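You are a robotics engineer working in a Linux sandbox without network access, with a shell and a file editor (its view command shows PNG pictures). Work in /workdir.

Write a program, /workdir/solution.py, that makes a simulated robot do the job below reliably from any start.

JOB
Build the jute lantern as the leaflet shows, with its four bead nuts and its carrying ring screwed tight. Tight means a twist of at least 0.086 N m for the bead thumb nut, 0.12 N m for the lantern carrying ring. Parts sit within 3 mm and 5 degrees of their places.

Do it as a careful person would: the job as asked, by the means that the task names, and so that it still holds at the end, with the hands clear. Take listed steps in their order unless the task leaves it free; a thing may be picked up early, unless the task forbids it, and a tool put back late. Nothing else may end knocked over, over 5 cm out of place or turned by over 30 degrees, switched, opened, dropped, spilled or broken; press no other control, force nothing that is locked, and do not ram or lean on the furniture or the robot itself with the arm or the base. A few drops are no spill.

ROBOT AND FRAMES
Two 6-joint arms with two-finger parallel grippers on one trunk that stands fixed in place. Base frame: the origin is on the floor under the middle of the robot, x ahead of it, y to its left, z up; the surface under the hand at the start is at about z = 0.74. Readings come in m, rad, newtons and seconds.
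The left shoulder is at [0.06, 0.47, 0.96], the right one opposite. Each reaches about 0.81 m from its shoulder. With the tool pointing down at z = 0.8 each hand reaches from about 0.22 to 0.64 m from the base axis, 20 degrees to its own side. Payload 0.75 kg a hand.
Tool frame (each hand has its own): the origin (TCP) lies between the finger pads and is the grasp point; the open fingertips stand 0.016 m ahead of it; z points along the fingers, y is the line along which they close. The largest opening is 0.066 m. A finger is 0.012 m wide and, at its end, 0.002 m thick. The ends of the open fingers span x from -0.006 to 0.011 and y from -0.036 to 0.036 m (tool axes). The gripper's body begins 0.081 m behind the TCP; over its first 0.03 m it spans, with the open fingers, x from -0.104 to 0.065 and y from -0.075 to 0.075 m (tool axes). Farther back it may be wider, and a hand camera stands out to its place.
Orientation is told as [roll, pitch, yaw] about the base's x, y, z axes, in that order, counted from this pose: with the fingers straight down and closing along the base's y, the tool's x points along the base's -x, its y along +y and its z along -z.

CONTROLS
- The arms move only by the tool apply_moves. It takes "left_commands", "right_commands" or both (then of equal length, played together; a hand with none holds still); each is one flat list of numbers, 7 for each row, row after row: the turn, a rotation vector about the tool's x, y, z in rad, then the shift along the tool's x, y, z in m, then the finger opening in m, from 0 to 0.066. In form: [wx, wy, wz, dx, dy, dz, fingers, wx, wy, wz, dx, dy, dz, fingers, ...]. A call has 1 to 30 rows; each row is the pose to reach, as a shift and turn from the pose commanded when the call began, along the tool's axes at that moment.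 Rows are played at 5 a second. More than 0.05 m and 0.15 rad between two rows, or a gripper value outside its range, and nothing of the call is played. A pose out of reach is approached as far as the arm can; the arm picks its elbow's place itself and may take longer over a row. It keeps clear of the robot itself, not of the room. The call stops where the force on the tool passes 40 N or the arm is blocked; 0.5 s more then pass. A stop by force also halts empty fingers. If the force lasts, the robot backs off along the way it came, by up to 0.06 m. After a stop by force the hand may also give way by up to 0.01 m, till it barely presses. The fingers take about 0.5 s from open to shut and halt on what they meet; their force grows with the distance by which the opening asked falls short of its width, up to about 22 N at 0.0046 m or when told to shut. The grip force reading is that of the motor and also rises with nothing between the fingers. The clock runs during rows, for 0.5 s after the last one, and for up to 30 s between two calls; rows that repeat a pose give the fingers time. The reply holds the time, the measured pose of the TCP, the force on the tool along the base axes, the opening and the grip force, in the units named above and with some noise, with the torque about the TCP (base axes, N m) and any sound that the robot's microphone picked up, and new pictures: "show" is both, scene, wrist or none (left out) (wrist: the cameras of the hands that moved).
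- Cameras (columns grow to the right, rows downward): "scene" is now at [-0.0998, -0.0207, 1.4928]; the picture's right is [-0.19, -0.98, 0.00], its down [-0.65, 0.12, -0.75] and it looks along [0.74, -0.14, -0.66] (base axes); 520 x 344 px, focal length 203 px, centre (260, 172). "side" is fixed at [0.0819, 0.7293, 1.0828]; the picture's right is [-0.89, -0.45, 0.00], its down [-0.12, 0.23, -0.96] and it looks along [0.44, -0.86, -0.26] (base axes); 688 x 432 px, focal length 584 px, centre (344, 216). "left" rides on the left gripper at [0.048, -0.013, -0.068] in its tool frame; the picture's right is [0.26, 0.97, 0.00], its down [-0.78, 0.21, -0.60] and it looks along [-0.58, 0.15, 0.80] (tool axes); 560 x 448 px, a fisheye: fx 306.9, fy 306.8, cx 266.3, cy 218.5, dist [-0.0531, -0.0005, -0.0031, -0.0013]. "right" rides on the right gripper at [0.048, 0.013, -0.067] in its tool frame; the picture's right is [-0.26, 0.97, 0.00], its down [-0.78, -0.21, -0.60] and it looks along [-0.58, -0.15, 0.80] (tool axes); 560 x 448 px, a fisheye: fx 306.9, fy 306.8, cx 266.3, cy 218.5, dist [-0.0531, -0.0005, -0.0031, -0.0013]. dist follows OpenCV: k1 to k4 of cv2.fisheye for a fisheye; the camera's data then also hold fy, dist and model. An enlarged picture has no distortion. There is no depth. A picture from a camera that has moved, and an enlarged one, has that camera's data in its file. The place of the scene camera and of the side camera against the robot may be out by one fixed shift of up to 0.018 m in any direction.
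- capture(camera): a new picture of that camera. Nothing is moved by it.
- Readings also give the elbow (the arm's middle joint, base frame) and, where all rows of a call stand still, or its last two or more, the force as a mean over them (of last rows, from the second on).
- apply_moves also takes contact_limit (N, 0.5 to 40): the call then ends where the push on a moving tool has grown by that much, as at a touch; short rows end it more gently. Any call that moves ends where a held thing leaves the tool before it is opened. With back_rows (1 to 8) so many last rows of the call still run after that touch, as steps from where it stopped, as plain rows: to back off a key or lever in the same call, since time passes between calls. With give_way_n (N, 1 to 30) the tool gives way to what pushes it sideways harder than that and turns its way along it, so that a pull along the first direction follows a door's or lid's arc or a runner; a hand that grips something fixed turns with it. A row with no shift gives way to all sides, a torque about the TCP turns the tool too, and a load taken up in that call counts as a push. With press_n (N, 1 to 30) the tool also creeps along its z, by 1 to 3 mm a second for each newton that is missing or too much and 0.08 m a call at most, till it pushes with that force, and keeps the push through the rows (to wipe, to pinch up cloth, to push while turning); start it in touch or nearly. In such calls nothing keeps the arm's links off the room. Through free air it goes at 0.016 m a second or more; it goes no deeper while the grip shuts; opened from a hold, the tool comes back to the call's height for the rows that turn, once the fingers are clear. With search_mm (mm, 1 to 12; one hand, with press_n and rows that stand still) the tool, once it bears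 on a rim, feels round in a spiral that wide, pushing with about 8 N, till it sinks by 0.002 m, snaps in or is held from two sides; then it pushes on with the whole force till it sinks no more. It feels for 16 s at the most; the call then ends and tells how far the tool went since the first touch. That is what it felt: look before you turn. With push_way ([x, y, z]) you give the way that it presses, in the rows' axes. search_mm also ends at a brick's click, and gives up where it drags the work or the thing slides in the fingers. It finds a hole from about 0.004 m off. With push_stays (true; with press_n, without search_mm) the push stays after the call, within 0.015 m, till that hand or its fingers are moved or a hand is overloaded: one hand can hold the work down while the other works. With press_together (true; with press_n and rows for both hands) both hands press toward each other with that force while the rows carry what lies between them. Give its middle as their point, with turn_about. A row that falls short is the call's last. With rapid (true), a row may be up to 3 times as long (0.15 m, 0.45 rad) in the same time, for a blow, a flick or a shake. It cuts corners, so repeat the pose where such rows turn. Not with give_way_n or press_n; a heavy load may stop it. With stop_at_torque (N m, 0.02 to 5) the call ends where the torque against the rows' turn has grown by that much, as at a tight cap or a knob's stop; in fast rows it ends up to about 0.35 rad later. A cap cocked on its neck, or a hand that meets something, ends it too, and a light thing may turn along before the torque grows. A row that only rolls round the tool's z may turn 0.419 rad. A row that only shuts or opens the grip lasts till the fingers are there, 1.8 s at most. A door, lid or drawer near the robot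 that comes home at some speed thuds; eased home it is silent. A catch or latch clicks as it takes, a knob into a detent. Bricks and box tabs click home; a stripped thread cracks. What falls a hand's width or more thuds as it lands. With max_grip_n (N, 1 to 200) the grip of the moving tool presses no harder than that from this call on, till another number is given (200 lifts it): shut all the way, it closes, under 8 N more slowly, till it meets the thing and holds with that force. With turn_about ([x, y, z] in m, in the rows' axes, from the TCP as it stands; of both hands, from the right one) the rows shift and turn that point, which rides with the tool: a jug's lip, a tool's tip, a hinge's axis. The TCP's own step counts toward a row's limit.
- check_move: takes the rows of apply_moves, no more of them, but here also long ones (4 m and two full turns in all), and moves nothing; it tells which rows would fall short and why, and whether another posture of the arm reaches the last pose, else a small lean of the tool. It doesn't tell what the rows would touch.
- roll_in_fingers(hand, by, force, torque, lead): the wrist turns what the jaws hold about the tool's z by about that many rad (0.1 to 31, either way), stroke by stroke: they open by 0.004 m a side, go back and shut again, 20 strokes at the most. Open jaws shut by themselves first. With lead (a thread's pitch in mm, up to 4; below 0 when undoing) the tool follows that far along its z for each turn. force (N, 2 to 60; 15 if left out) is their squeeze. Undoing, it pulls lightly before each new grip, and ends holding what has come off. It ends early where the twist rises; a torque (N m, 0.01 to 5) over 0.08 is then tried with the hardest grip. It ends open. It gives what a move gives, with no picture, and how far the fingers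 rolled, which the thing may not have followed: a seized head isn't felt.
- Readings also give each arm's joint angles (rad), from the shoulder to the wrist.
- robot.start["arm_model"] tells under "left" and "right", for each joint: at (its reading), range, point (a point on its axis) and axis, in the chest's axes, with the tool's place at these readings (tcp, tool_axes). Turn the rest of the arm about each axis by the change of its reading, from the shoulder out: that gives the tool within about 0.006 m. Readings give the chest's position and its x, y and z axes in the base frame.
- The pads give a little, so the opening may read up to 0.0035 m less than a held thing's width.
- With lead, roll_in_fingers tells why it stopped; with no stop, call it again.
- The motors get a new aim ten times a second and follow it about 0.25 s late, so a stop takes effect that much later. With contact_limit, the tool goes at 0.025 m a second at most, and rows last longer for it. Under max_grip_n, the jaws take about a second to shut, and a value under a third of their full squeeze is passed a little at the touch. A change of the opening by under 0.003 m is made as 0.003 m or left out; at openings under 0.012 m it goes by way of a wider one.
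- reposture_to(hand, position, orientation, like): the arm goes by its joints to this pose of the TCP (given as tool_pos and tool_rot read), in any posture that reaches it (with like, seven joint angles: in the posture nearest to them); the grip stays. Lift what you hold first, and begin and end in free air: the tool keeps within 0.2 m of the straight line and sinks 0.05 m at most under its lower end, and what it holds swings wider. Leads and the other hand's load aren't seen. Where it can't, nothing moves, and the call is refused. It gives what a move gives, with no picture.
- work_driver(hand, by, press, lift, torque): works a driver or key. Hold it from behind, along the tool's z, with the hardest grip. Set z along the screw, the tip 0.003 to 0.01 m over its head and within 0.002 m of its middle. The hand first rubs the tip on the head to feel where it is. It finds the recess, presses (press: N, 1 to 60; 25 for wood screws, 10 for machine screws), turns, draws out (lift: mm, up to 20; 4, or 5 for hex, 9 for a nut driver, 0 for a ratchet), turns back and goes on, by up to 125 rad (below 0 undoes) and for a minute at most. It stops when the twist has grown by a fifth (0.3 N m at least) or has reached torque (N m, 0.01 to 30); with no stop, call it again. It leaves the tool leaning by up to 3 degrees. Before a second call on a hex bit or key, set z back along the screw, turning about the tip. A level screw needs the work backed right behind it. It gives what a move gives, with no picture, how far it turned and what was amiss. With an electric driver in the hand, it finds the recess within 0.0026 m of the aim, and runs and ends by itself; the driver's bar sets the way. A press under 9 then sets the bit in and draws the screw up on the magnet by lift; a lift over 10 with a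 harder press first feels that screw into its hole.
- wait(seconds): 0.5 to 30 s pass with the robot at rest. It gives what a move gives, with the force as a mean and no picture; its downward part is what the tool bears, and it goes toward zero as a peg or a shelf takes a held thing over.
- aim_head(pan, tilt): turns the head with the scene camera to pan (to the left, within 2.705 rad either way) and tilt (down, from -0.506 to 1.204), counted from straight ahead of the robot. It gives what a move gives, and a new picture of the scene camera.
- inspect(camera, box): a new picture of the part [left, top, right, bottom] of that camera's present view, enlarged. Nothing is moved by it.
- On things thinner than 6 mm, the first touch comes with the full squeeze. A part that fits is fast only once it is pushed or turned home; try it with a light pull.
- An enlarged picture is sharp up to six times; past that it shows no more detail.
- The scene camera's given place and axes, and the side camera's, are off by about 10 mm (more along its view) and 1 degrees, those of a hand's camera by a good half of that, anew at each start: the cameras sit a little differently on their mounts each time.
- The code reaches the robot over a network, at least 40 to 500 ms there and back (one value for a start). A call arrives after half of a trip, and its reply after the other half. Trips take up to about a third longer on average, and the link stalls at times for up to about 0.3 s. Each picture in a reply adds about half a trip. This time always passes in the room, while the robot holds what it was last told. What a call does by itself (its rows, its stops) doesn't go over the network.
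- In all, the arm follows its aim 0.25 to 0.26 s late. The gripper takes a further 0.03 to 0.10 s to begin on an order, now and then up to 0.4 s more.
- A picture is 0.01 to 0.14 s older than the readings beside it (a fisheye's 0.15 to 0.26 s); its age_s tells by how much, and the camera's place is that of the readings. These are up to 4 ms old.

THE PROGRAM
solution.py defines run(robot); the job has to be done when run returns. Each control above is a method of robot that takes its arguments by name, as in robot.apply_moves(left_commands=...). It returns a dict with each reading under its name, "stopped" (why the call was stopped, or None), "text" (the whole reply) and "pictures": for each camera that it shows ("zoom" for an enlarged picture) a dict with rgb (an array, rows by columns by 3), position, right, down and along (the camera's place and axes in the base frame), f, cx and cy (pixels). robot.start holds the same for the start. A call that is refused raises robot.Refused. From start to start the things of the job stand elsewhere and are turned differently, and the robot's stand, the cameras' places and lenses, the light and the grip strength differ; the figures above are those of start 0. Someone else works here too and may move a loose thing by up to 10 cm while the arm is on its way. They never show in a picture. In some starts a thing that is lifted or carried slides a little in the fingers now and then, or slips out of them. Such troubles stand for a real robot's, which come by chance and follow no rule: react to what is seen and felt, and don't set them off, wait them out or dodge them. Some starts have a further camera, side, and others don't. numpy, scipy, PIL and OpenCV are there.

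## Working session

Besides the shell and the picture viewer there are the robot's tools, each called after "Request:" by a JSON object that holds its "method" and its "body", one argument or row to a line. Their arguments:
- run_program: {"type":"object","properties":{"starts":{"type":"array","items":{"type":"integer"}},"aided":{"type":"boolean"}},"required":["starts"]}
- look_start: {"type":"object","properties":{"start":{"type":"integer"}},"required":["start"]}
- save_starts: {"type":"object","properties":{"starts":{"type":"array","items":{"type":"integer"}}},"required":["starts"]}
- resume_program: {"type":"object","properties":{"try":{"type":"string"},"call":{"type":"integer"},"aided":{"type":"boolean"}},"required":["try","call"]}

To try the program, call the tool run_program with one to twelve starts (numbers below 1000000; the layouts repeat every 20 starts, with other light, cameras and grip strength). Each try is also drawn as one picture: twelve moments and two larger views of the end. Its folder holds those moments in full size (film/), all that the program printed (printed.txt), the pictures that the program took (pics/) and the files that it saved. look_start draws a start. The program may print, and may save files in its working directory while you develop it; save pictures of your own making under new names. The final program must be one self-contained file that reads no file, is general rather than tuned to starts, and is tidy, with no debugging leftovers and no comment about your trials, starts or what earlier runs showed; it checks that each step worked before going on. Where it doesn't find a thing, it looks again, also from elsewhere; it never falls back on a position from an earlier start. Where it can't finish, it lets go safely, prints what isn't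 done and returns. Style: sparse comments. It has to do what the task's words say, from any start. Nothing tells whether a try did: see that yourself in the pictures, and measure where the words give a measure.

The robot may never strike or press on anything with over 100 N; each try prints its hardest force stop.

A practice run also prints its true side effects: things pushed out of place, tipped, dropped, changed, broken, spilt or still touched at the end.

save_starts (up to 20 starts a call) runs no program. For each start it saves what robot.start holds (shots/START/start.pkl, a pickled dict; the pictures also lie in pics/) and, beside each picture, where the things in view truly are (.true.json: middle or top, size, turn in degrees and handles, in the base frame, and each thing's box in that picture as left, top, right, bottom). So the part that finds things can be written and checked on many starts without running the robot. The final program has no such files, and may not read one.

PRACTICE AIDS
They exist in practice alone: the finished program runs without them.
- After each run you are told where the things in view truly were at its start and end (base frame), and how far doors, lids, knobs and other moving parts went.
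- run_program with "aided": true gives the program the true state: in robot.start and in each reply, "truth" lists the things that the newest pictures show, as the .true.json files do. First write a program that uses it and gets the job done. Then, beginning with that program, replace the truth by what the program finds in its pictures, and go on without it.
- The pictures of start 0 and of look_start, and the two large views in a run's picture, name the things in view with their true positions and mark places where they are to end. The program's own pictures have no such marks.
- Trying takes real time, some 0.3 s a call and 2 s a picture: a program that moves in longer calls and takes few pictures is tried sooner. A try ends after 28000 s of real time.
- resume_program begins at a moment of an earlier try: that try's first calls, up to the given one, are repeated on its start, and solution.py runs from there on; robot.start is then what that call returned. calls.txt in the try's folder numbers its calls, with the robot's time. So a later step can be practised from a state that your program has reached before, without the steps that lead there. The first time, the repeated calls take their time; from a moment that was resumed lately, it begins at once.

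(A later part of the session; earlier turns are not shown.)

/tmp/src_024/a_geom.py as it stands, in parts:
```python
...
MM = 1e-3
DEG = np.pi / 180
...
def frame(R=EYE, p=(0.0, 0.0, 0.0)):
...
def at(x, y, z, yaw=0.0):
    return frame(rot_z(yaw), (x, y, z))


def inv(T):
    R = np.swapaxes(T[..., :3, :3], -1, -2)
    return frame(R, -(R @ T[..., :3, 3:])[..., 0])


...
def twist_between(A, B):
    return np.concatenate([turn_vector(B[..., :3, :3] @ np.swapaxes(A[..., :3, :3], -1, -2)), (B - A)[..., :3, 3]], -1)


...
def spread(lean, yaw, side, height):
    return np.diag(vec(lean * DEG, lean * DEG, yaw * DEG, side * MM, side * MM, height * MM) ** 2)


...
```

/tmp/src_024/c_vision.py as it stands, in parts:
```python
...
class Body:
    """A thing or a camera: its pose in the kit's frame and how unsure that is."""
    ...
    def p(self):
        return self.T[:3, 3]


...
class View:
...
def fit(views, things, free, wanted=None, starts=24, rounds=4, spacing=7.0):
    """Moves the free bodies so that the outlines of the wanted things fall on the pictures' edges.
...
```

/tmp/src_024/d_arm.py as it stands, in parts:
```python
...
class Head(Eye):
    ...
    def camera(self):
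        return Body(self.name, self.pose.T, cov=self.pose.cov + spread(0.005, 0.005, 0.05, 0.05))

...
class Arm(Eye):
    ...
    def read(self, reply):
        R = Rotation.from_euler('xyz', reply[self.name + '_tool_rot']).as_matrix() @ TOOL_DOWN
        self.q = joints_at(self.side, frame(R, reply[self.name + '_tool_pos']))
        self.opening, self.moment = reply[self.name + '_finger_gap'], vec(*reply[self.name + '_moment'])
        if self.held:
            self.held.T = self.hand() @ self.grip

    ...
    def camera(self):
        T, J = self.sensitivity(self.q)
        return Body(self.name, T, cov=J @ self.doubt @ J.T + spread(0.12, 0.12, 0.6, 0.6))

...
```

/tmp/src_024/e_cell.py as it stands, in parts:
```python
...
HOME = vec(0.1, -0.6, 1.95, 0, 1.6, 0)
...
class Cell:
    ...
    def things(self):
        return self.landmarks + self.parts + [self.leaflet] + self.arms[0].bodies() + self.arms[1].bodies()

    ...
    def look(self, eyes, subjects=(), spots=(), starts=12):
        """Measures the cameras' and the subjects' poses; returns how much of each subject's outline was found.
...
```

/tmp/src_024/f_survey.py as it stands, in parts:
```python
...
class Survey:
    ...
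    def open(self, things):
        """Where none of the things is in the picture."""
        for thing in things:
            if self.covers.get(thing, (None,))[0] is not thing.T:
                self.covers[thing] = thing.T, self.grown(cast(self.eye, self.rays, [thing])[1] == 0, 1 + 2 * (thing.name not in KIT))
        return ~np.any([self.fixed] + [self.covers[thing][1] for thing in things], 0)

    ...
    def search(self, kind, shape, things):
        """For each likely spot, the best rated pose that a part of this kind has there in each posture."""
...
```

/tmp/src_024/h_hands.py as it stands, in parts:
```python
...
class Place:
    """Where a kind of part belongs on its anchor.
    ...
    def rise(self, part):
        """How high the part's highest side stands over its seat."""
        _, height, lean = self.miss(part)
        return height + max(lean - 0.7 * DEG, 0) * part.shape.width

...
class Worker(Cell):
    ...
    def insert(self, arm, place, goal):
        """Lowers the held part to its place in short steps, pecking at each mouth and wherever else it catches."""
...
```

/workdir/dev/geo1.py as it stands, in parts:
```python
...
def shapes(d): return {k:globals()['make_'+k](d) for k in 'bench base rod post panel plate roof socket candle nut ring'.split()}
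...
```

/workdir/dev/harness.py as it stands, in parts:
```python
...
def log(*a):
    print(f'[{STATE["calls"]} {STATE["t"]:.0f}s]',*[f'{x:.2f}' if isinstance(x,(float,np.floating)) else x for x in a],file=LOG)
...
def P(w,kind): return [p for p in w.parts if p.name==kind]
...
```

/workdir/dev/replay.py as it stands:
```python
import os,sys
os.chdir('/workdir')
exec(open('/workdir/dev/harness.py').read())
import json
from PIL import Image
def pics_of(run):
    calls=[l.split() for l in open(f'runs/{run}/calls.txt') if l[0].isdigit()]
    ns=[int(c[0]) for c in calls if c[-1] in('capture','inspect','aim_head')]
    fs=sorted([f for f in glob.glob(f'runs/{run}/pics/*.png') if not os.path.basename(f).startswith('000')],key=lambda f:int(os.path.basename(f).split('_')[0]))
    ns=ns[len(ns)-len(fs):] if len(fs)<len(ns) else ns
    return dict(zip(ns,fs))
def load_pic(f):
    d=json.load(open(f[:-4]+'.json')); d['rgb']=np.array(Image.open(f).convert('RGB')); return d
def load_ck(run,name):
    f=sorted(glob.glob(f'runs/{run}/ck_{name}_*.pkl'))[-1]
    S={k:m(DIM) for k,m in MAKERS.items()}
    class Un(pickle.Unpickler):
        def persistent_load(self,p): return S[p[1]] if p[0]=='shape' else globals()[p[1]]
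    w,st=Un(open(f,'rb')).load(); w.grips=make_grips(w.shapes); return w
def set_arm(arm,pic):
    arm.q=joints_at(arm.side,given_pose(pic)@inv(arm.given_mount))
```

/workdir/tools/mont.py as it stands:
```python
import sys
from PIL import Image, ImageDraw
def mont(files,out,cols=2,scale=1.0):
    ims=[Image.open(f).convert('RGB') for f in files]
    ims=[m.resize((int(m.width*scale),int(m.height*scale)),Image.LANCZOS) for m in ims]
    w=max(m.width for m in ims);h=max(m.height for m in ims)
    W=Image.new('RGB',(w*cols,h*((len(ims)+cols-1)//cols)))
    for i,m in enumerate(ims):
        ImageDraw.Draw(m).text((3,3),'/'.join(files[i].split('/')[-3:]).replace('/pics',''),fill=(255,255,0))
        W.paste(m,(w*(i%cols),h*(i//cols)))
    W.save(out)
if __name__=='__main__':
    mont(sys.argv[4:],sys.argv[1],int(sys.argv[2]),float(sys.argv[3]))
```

```bash
cd /workdir
cat > /tmp/r2.py <<'E'
exec(open('/workdir/dev/replay.py').read())
import re
def ring_looks(run):
    L=open(f'runs/{run}/log.txt').read().split('\n'); i0=[i for i,l in enumerate(L) if 'ARC ring' in l][0]
    for i in range(i0,len(L)):
        if 'STROKE' in L[i]:
            m=re.search(r'\[(\d+) .*ring (\S+)/\d+ p\[(.*?)\] lean.*yaw(\S+)',L[i-1]); b=re.search(r'look(\d+) q=(\S+).*base \[(.*?)\]',L[i-2])
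            yield int(m[1]),at(*np.array(m[3].split(),float)*MM,float(m[4])*DEG),np.array(b[3].split(),float),b[1],b[2],m[2]
def setup(w,P,call,T,b,ring):
    arm=w.arms[0]; move=at(b[1]*MM,b[2]*MM,0,b[0]*DEG)@inv(w.base.T)
    for body in [w.base,*w.built]: body.T=move@body.T
    ring.T=T; calls=[call]
    while calls[0]-1 in P: calls.insert(0,calls[0]-1)
    pics=[load_pic(P[c]) for c in calls]
    set_arm(arm,pics[0]); arm.opening=.0576; w.arms[1].q=HOME
    cams=[arm.camera(),w.head.camera()]
    return cams,[View(p,cams[k==len(pics)-1]) for k,p in enumerate(pics)]
if __name__=='__main__':
  for run in sys.argv[1:]:
    w=load_ck(run,'16'); P=pics_of(run); roof=w.built[-1]; plate=[p for p in w.built if p.name=='plate'][0]
    w.parts=[p for p in w.parts if p.name!='ring']; ring=Body('ring',frame(),w.shapes['ring']); w.parts.append(ring); w.built.append(ring)
    seat=Place('roof', plate, (0, 0, 1), [7]); print(run)
    looks=list(ring_looks(run))
    for call,T,b,n,q,sh in looks[:6:2]+looks[-6:]:
        cams,views=setup(w,P,call,T,b,ring); was=roof.T; out=[]; t=time.process_time()
        for cov in spread(.3,.7,.7,.3),spread(3,5,3,3):
            roof.T,roof.cov=was,cov
            s=fit(views,w.things(),[roof],[roof],starts=48,rounds=6)[roof][0]
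            out.append(f'{s:.2f} {twist_between(was,roof.T)/U} rise {seat.rise(roof)/MM:.1f}')
        roof.T=was
        print('  ',n,q,sh,' | '.join(out),f'{time.process_time()-t:.1f}s')
E
OPENBLAS_NUM_THREADS=1 python3 /tmp/r2.py 024_start162 024_start150 023_start134 024_start142 023_start121 024_start158| cut -c1-200
```

```text
024_start162
   232 0.82 0.72 0.79 [ 0.09 -0.17  0.01  0.33 -0.07  0.27] rise 0.3 | 0.79 [ 0.11 -0.2   0.01  0.34 -0.08  0.33] rise 0.3 0.1s
   234 0.38 0.47 0.30 [ 0.07 -0.26  0.13 -0.59  0.21  0.03] rise 0.0 | 0.77 [ 0.09 -0.09 15.   -0.96 -0.55  7.39] rise 7.4 0.1s
   236 0.80 0.74 0.77 [ 0.13 -0.02  0.34  0.72  0.    0.44] rise 0.4 | 0.78 [ 0.16 -0.02  0.36  0.71  0.    0.52] rise 0.5 0.1s
   255 0.80 0.77 0.77 [ 0.1  -0.01  0.34  0.34 -0.14  0.25] rise 0.2 | 0.77 [ 0.15  0.    0.36  0.34 -0.13  0.28] rise 0.3 0.1s
   256 0.79 0.70 0.77 [ 0.23 -0.    0.26  0.23 -0.24  0.31] rise 0.3 | 0.77 [ 0.31 -0.01  0.29  0.21 -0.2   0.38] rise 0.4 0.1s
   257 0.38 0.44 0.29 [-0.03  0.08  0.23  0.83 -0.6   0.12] rise 0.1 | 0.77 [  0.22  -0.13 -14.02   3.75  -1.23   7.26] rise 7.3 0.1s
   258 0.35 0.43 0.28 [0.05 0.18 0.06 0.57 0.61 0.08] rise 0.1 | 0.79 [ 3.88 -1.05 -7.64  3.33  8.64  6.39] rise 10.2 0.1s
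   259 0.36 0.40 0.27 [ 0.25  0.02  0.83 -0.18 -1.27 -0.06] rise -0.1 | 0.29 [ 1.34 -0.17 -1.01  5.11  1.86 -3.42] rise -2.7 0.1s
   260 0.49 0.38 0.41 [ 0.17 -0.01  0.29  0.51 -0.14 -0.23] rise -0.2 | 0.75 [-5.65 -6.06 -0.3   4.79 -3.31  7.56] rise 16.2 0.1s
024_start150
   213 0.83 0.75 0.84 [ 0.21 -0.16  0.23  0.87  0.03  0.14] rise 0.1 | 0.84 [ 0.32 -0.23  0.27  0.89  0.08  0.15] rise 0.2 0.1s
   215 0.81 0.77 0.82 [ 0.15 -0.15  0.21  1.08 -0.05  0.17] rise 0.2 | 0.83 [ 0.19 -0.2   0.24  1.11 -0.03  0.2 ] rise 0.2 0.1s
   217 0.81 0.74 0.82 [ 0.12 -0.14  0.16  0.98  0.05  0.32] rise 0.3 | 0.82 [ 0.18 -0.18  0.18  1.    0.08  0.39] rise 0.4 0.1s
   223 0.81 0.76 0.82 [ 0.16 -0.13  0.14  1.28 -0.15  0.12] rise 0.1 | 0.82 [ 0.18 -0.19  0.17  1.32 -0.14  0.15] rise 0.2 0.1s
   224 0.83 0.77 0.83 [ 0.14 -0.18  0.17  0.88 -0.15  0.35] rise 0.4 | 0.83 [ 0.15 -0.25  0.18  0.9  -0.14  0.43] rise 0.4 0.1s
   225 0.41 0.43 0.30 [ 0.01 -0.21 -0.08  0.66  0.55  0.28] rise 0.3 | 0.83 [ 6.71  1.46  8.38 -2.4   2.99  5.06] rise 12.1 0.1s
   228 0.83 0.51 0.83 [ 0.11 -0.15  0.19  0.63  0.05  0.38] rise 0.4 | 0.83 [ 0.09 -0.21  0.21  0.65  0.04  0.47] rise 0.5 0.1s
   229 0.83 0.56 0.83 [ 0.15 -0.2   0.1   0.96 -0.09  0.28] rise 0.3 | 0.83 [ 0.2  -0.23  0.12  0.98 -0.07  0.36] rise 0.4 0.1s
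   230 0.82 0.58 0.81 [ 0.15 -0.14  0.2   1.   -0.16  0.27] rise 0.3 | 0.82 [ 0.2  -0.17  0.23  1.02 -0.14  0.31] rise 0.3 0.1s
023_start134
   227 0.33 0.36 0.24 [ 0.03 -0.14 -0.08  0.32  0.1   0.19] rise 0.2 | 0.81 [  2.38   3.08 -19.96  -5.95   7.25   7.51] rise 11.3 0.1s
   229 0.59 0.39 0.52 [ 0.08 -0.7   0.12  1.62 -0.04  0.05] rise 0.1 | 0.81 [ 0.19 -6.7   0.63  5.11  0.45  4.88] rise 11.8 0.1s
   231 0.35 0.43 0.27 [-0.09  0.03 -1.12  0.86 -0.36  0.2 ] rise 0.2 | 0.32 [  2.83  -3.27 -12.4    2.79  -0.09  -3.72] rise 0.4 0.2s
   249 0.80 0.74 0.80 [ 0.28 -0.46  0.35  0.62  0.23  0.89] rise 0.9 | 0.80 [ 0.34 -0.55  0.35  0.59  0.24  1.07] rise 1.1 0.1s
   250 0.81 0.72 0.80 [ 0.26 -0.42  0.34  0.61  0.18  0.89] rise 0.9 | 0.80 [ 0.32 -0.5   0.35  0.56  0.2   1.08] rise 1.1 0.1s
   251 0.80 0.74 0.80 [ 0.26 -0.43  0.34  0.57  0.2   0.92] rise 0.9 | 0.81 [ 0.31 -0.51  0.34  0.53  0.22  1.11] rise 1.1 0.1s
   252 0.81 0.73 0.82 [ 0.34 -0.42  0.37  0.65  0.11  0.71] rise 0.7 | 0.82 [ 0.47 -0.56  0.44  0.68  0.18  0.85] rise 0.9 0.1s
   253 0.81 0.72 0.81 [ 0.3  -0.37  0.37  0.53  0.21  0.76] rise 0.8 | 0.81 [ 0.37 -0.45  0.39  0.52  0.23  0.9 ] rise 0.9 0.1s
   254 0.82 0.71 0.81 [ 0.29 -0.38  0.34  0.63  0.17  0.72] rise 0.7 | 0.82 [ 0.36 -0.49  0.37  0.65  0.19  0.87] rise 0.9 0.1s
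024_start142
   245 0.81 0.68 0.79 [ 0.03 -0.58 -0.23 -0.23 -0.44  0.58] rise 0.6 | 0.80 [ 0.02 -0.71 -0.27 -0.23 -0.49  0.75] rise 0.8 0.1s
   247 0.80 0.68 0.80 [ 0.01 -0.66  0.01  0.   -0.31  0.55] rise 0.6 | 0.80 [ 0.02 -0.76 -0.01  0.01 -0.35  0.65] rise 0.7 0.1s
   249 0.79 0.69 0.78 [ 0.05 -0.61 -0.31  0.22 -0.38  0.52] rise 0.5 | 0.78 [ 0.03 -0.73 -0.39  0.24 -0.45  0.66] rise 0.7 0.1s
   266 0.80 0.77 0.78 [ 0.05 -0.52 -0.17 -0.05  0.01  0.56] rise 0.6 | 0.78 [ 0.04 -0.62 -0.21 -0.07 -0.02  0.69] rise 0.7 0.1s
   267 0.80 0.70 0.79 [ 0.05 -0.56 -0.11  0.12 -0.01  0.5 ] rise 0.5 | 0.79 [ 0.06 -0.65 -0.13  0.13 -0.03  0.61] rise 0.6 0.1s
   268 0.80 0.74 0.80 [-0.03 -0.54 -0.26 -0.27 -0.08  0.68] rise 0.7 | 0.80 [-0.07 -0.62 -0.31 -0.28 -0.15  0.82] rise 0.8 0.1s
   269 0.82 0.76 0.80 [-0.06 -0.52 -0.2   0.01 -0.2   0.45] rise 0.5 | 0.80 [-0.08 -0.61 -0.23  0.01 -0.25  0.56] rise 0.6 0.1s
   270 0.81 0.77 0.79 [-0.04 -0.57 -0.1  -0.   -0.02  0.68] rise 0.7 | 0.79 [-0.08 -0.63 -0.13 -0.06 -0.09  0.84] rise 0.8 0.1s
   271 0.80 0.76 0.78 [-0.06 -0.44 -0.07 -0.13  0.01  0.66] rise 0.7 | 0.78 [-0.09 -0.53 -0.11 -0.18 -0.05  0.83] rise 0.8 0.1s
023_start121
   233 0.78 0.71 0.77 [ 0.23 -0.08  0.92  0.06 -0.19  0.87] rise 0.9 | 0.77 [ 0.33 -0.11  1.   -0.04 -0.19  1.07] rise 1.1 0.1s
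   235 0.78 0.74 0.78 [ 0.35 -0.14  0.83  0.09 -0.13  0.81] rise 0.8 | 0.78 [ 0.46 -0.19  0.9   0.05 -0.12  0.96] rise 1.0 0.1s
   237 0.78 0.70 0.78 [ 0.37 -0.1   0.81 -0.03 -0.11  0.81] rise 0.8 | 0.78 [ 0.49 -0.14  0.86 -0.13 -0.09  0.99] rise 1.0 0.1s
   253 0.77 0.69 0.77 [ 0.35 -0.1   0.78 -0.21 -0.16  0.77] rise 0.8 | 0.77 [ 0.48 -0.12  0.81 -0.27 -0.14  0.92] rise 0.9 0.1s
   254 0.77 0.82 0.76 [ 0.33 -0.12  1.18  0.02 -0.15  0.91] rise 0.9 | 0.76 [ 0.44 -0.14  1.26 -0.09 -0.14  1.09] rise 1.1 0.1s
   255 0.77 0.72 0.76 [ 0.39 -0.06  0.78 -0.48  0.08  0.78] rise 0.8 | 0.76 [ 0.5  -0.08  0.81 -0.54  0.08  0.94] rise 0.9 0.1s
   256 0.76 0.80 0.77 [ 0.41 -0.12  0.64  0.09 -0.24  0.68] rise 0.7 | 0.77 [ 0.52 -0.16  0.68  0.05 -0.22  0.8 ] rise 0.8 0.1s
   257 0.77 0.82 0.76 [ 0.36 -0.15  0.65 -0.13 -0.24  0.89] rise 0.9 | 0.77 [ 0.44 -0.18  0.69 -0.18 -0.25  1.03] rise 1.0 0.1s
   258 0.78 0.81 0.78 [ 0.38 -0.13  0.74 -0.06 -0.1   0.93] rise 0.9 | 0.78 [ 0.49 -0.17  0.8  -0.11 -0.1   1.07] rise 1.1 0.1s
024_start158
   213 0.81 0.76 0.81 [-0.14 -0.1   0.45 -0.18  0.38  0.41] rise 0.4 | 0.81 [-0.17 -0.12  0.46 -0.17  0.36  0.47] rise 0.5 0.2s
   215 0.83 0.77 0.83 [-0.1  -0.16  0.5   0.28  0.64  0.47] rise 0.5 | 0.83 [-0.13 -0.18  0.51  0.28  0.63  0.53] rise 0.5 0.2s
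   217 0.84 0.77 0.83 [-0.08 -0.15  0.5   0.34  0.37  0.38] rise 0.4 | 0.83 [-0.1  -0.16  0.5   0.34  0.36  0.43] rise 0.4 0.2s
   221 0.84 0.73 0.83 [-0.09 -0.09  0.51  0.28  0.67  0.26] rise 0.3 | 0.83 [-0.1  -0.11  0.52  0.28  0.67  0.29] rise 0.3 0.2s
   222 0.84 0.77 0.84 [-0.12 -0.14  0.46  0.52  0.6   0.47] rise 0.5 | 0.84 [-0.12 -0.16  0.46  0.53  0.59  0.51] rise 0.5 0.2s
   223 0.84 0.75 0.84 [-0.1  -0.09  0.46  0.22  0.5   0.27] rise 0.3 | 0.84 [-0.12 -0.11  0.46  0.22  0.5   0.3 ] rise 0.3 0.2s
   224 0.83 0.79 0.83 [-0.11 -0.05  0.52  0.32  0.61  0.4 ] rise 0.4 | 0.83 [-0.13 -0.08  0.53  0.33  0.6   0.45] rise 0.4 0.2s
   225 0.82 0.77 0.83 [-0.11 -0.07  0.5   0.43  0.62  0.41] rise 0.4 | 0.83 [-0.14 -0.11  0.51  0.44  0.61  0.47] rise 0.5 0.2s
   226 0.85 0.76 0.85 [-0.15 -0.16  0.47  0.57  0.38  0.3 ] rise 0.3 | 0.85 [-0.19 -0.21  0.49  0.58  0.37  0.37] rise 0.4 0.1s
```

```bash
cd /workdir
grep -n "STEP 1 " -A32 runs/024_start155/log.txt | cut -c1-190; python3 tools/mont.py /tmp/m.png 1 0.6 runs/024_start155/looks/026.jpg
```

```text
72:[139 196s] STEP 1 candle
73-[144 213s] look25 q=0.74 s[ 0.   -0.    0.   -0.02 -0.06 -0.02] base [-0.07  0.18 -0.19] 0.0s
74-[149 221s] look26 q=0.82 r[-0.13 -0.01  0.04  0.89 -0.09 -0.24] s[ 0.01 -0.    0.01 -0.   -0.14 -0.05] base [-0.07  0.18 -0.18] 0.1s
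75-[149 221s] GONE candle [ 154.88 -297.25    9.22] 1.00 1.00
76-[150 221s] FOUND candle 0.72 0.58 1.00 p[ 193.98 -299.38    9.09] lean[-57.11   4.31] yaw-94.0
77-[150 221s] EXAMINED candle p[ 194.06 -299.42    9.06] lean[-57.11   4.23] yaw-93.9
78-[150 221s] PLAN candle 3.75 pick right
79-[153 257s] look27 q=0.87 r[ 0.01  0.01  0.   -0.22 -0.02  0.06] base [-0.07  0.18 -0.18] 0.1s
80-[153 257s]     candle 0.74/169 p[ 195.9  -299.87    8.5 ] lean[-57.12   3.7 ] yaw4.1 d [-0.05 -0.8   0.53  1.84 -0.45 -0.55]
81-[157 262s] grip candle 37.10 38.00 [ 0.14 -0.58  0.34  2.35  0.8   1.93]
82-[159 265s] look28 q=0.88 r[-0.02  0.01 -0.   -0.28 -0.11 -0.03] base [-0.07  0.18 -0.18] 0.1s
83-[159 265s]     candle 0.73/87 p[ 198.7  -299.48   45.1 ] lean[-57.14   2.92] yaw5.0 d [-0.08 -0.62  0.96  3.21 -0.13  1.87]
84-[159 265s] PLAN candle 3.51 set_down right
85-[163 304s] look29 q=0.77 r[-0.01  0.07  0.01 -0.28 -0.45  0.03] s[ 0.    0.01  0.    0.26 -0.05  0.11] base [-0.09  0.19 -0.11] 0.1s
86-[163 304s]     candle 0.71/86 p[-110.41  -48.67   39.25] lean[-40.73  40.3 ] yaw-52.7 d [-0.11 -0.12  0.4  -0.14 -0.23  0.21]
87-[171 313s] look30 q=0.73 r[ 0.03  0.    0.01 -0.23 -0.07  0.29] base [-0.07  0.24 -0.13] 0.1s
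88-[171 313s]     candle 0.67/173 p[-110.25  -48.34   18.28] lean[-41.13  39.83] yaw-51.6 d [-1.52 -1.56  0.92 -0.4   1.81 -0.8 ]
89-[171 313s] PLAN candle 2.93 pick right
90-[175 337s] look31 q=0.77 r[-0.08 -0.12 -0.03 -1.04 -0.58 -0.63] base [-0.04  0.37 -0.15] 0.1s
91-[175 337s]     candle 0.77/188 p[-111.67  -47.23   19.36] lean[-40.31  40.69] yaw134.7 d [ 0.47  0.46 -1.19 -1.42  1.11  1.08]
92-[181 346s] grip candle 36.20 38.00 [ 0.19  0.06 -0.2  -0.85 -0.61 -0.11]
93-[183 348s] look32 q=0.76 r[ 0.04 -0.04  0.03  0.08  0.18  0.18] base [-0.03  0.37 -0.15] 0.1s
94-[183 348s]     candle 0.80/85 p[-111.22  -46.57   57.14] lean[-40.52  40.51] yaw134.9 d [1.08 1.08 0.14 0.16 0.35 0.18]
95-[183 348s] PLAN candle 2.79 set_down right
96-[187 364s] look33 q=0.78 r[-0.    0.01  0.04  0.06  0.07  0.16] s[-0.    0.   -0.    0.05  0.03 -0.02] base [-0.04  0.36 -0.15] 0.1s
97-[187 364s]     candle 0.72/84 p[-131.01    0.6    18.92] lean[-0.28 -0.16] yaw-7.6 d [-0.09 -0.48 -0.    0.29 -0.02  0.35]
98-[193 373s] TROUBLE Trouble('something lies under the candle')
99-[195 375s] look34 q=0.76 s[-0.    0.   -0.   -0.01  0.01 -0.01] base [ 0.09 -0.18  0.05] 0.0s
100-[195 375s] PLAN candle 2.29 set_down right
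101-[198 379s] look35 q=0.77 r[-0.01  0.02  0.01 -0.1  -0.06 -0.06] s[ 0.    0.   -0.   -0.01  0.03 -0.05] base [-0.09  0.25 -0.12] 0.1s
102-[198 379s]     candle 0.70/83 p[-129.36    2.31   18.4 ] lean[ 1.   -0.53] yaw-7.3 d [ 0.03  0.99  0.02 -0.6  -0.09 -0.13]
103-[204 388s] TROUBLE Trouble('something lies under the candle')
104-[206 390s] look36 q=0.76 s[-0.   -0.   -0.   -0.04 -0.01 -0.02] base [ 0.09 -0.16  0.08] 0.0s
```

View /tmp/m.png

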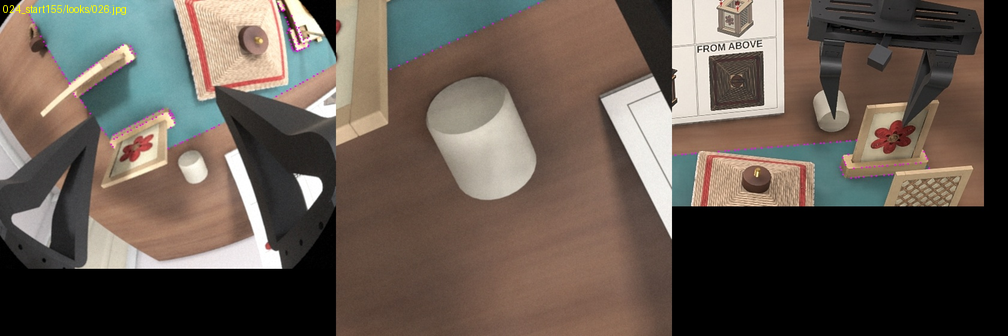

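```bash
cd /workdir; fs=""; for r in 024_start140 024_start142 024_start146 024_start150 024_start153 024_start159; do n=$(grep -B4 "EXAMINED candle" runs/$r/log.txt | grep -o "look[0-9]*" | tail -1 | sed s/look//); fs="$fs runs/$r/looks/$(printf %03d $n).jpg"; done; python3 tools/mont.py /tmp/m.png 2 0.4 $fs runs/024_start155/looks/030.jpg runs/024_start155/looks/031.jpg; cat dev/data.py; ls dev; ls shots | head -50
```

```text
exec(open('/workdir/dev/harness.py').read())
def load_pic(f):
    d=json.load(open(f[:-4]+'.json')); d['rgb']=cv2.imread(f)[...,::-1].copy(); return d
def load_ck(f):
    S={k:m(DIM) for k,m in MAKERS.items()}
    class Un(pickle.Unpickler):
        def persistent_load(self,p): return S[p[1]] if p[0]=='shape' else globals()[p[1]]
    w,st=Un(open(f,'rb')).load(); w.grips=make_grips(w.shapes); return w
def head_set(run):
    n=int(run.split('start')[1]); c=mock(n); fs=sorted(glob.glob(f'/workdir/runs/{run}/pics/*zoom.png'))[:3]
    pic=load_pic([f for f in sorted(glob.glob(f'/workdir/runs/{run}/pics/*scene.png'))][1])
    cam=Body('scene',shifted(given_pose(pic),-trueB(n)),cov=spread(1,1,15,15))
    fit([View(pic,cam)],c.things(),[cam],c.landmarks+c.parts,starts=64,rounds=6)
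    return c,pic,cam,fs
SET=[41,45,46,47,48,49,51,53,54,55]
def load_views(n):
    out=[]
    for tag,rgb,l,T,q,o in pickle.load(open(f'/workdir/runs/015_start{n}/views.pkl','rb')):
        v=View.__new__(View); v.lens=Lens.__new__(Lens); vars(v.lens).update(l); v.rgb=rgb; v.levels={}
        v.camera=Body(tag,T,cov=spread(.01,.01,.1,.1)); v.tag,v.q,v.o=tag,q,o; out.append(v)
    w=load_ck(glob.glob(f'/workdir/runs/015_start{n}/ck_0*')[0])
    return w,out
def pose_arms(w,v):
    for a,q,o in zip(w.arms,v.q,v.o): a.q,a.opening=q,o
def hand_view(w,f):
    pic=load_pic(f); arm=[a for a in w.arms if f.endswith(a.name+'.png')][0]
    arm.q=joints_at(arm.side,given_pose(pic)@inv(arm.given_mount)); return View(pic,arm.camera()),arm
def ortho(v,x0,x1,y0,y1,z,k=4):
    x,y=np.meshgrid(np.arange(x1,x0,-1/k),np.arange(y1,y0,-1/k),indexing='ij')
    uv=v.project(np.c_[x.ravel(),y.ravel(),0*x.ravel()+z]*MM).reshape(*x.shape,2).astype(np.float32); im=cv2.remap(v.rgb,uv,None,cv2.INTER_CUBIC)
    for a in range(x0+(-x0)%20,x1,20): cv2.putText(im,str(a),(0,int((x1-a)*k)),0,.35,(255,255,0)); im[min(int((x1-a)*k),len(im)-1),::6]=255
    for a in range(y0+(-y0)%20,y1,20): cv2.putText(im,str(a),(int((y1-a)*k),10),0,.35,(255,255,0)); im[::6,min(int((y1-a)*k),im.shape[1]-1)]=255
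    return im
__pycache__
bundle.py
data.py
ed.py
err1.py
err2.py
err3.py
exp_nut2.py
exp_screw.py
extra_cap.py
fing.py
fr.py
fr2.py
fr3.py
geo1.py
geo2.pkl
geo2.py
geo3.pkl
geo3.py
geo4.pkl
geo4.py
harness.py
k0.py
leaf.py
leaflets.pkl
lib.py
mock.py
mock2.py
plan1.py
plan2.py
plan3.py
replay.py
sweep_ring.py
t_find.py
t_kit.py
t_nut.py
t_ring.py
t_show.py
t_sv.py
t_tone.py
x1.py
x2.py
x3.py
0
1
10
11
12
13
14
15
16
17
18
19
2
3
4
5
6
7
8
9Traceback (most recent call last):
  File "/workdir/tools/mont.py", line 13, in <module>
    mont(sys.argv[4:],sys.argv[1],int(sys.argv[2]),float(sys.argv[3]))
    ~~~~^^^^^^^^^^^^^^^^^^^^^^^^^^^^^^^^^^^^^^^^^^^^^^^^^^^^^^^^^^^^^^
  File "/workdir/tools/mont.py", line 4, in mont
    ims=[Image.open(f).convert('RGB') for f in files]
         ~~~~~~~~~~^^^
    fp = builtins.open(filename, "rb")
FileNotFoundError: [Errno 2] No such file or directory: 'runs/024_start150/looks/000.jpg'
```

View /tmp/m.png

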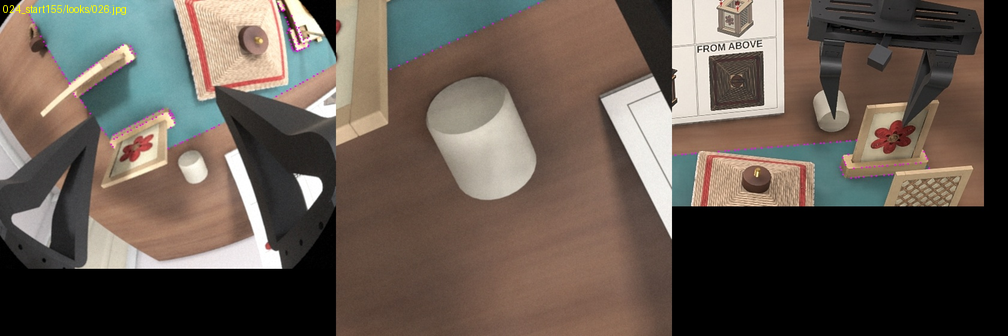

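```bash
cd /workdir; fs=""; for r in 024_start140 024_start142 024_start146 024_start150 024_start153 024_start159; do n=$(grep -B8 "EXAMINED candle" runs/$r/log.txt | grep -o "look[0-9]*" | tail -1 | sed s/look//); fs="$fs runs/$r/looks/$(printf %03d $n).jpg"; done; python3 tools/mont.py /tmp/m.png 2 0.4 $fs runs/024_start155/looks/030.jpg runs/024_start155/looks/031.jpg; grep -l "EXAMINED candle.*lean\[ *-\?[1-5][0-9]\." runs/*/log.txt
```

```text
runs/016_start67/log.txt
runs/017_start75/log.txt
runs/021_start107/log.txt
runs/021_start115/log.txt
runs/023_start127/log.txt
runs/024_start155/log.txt
```

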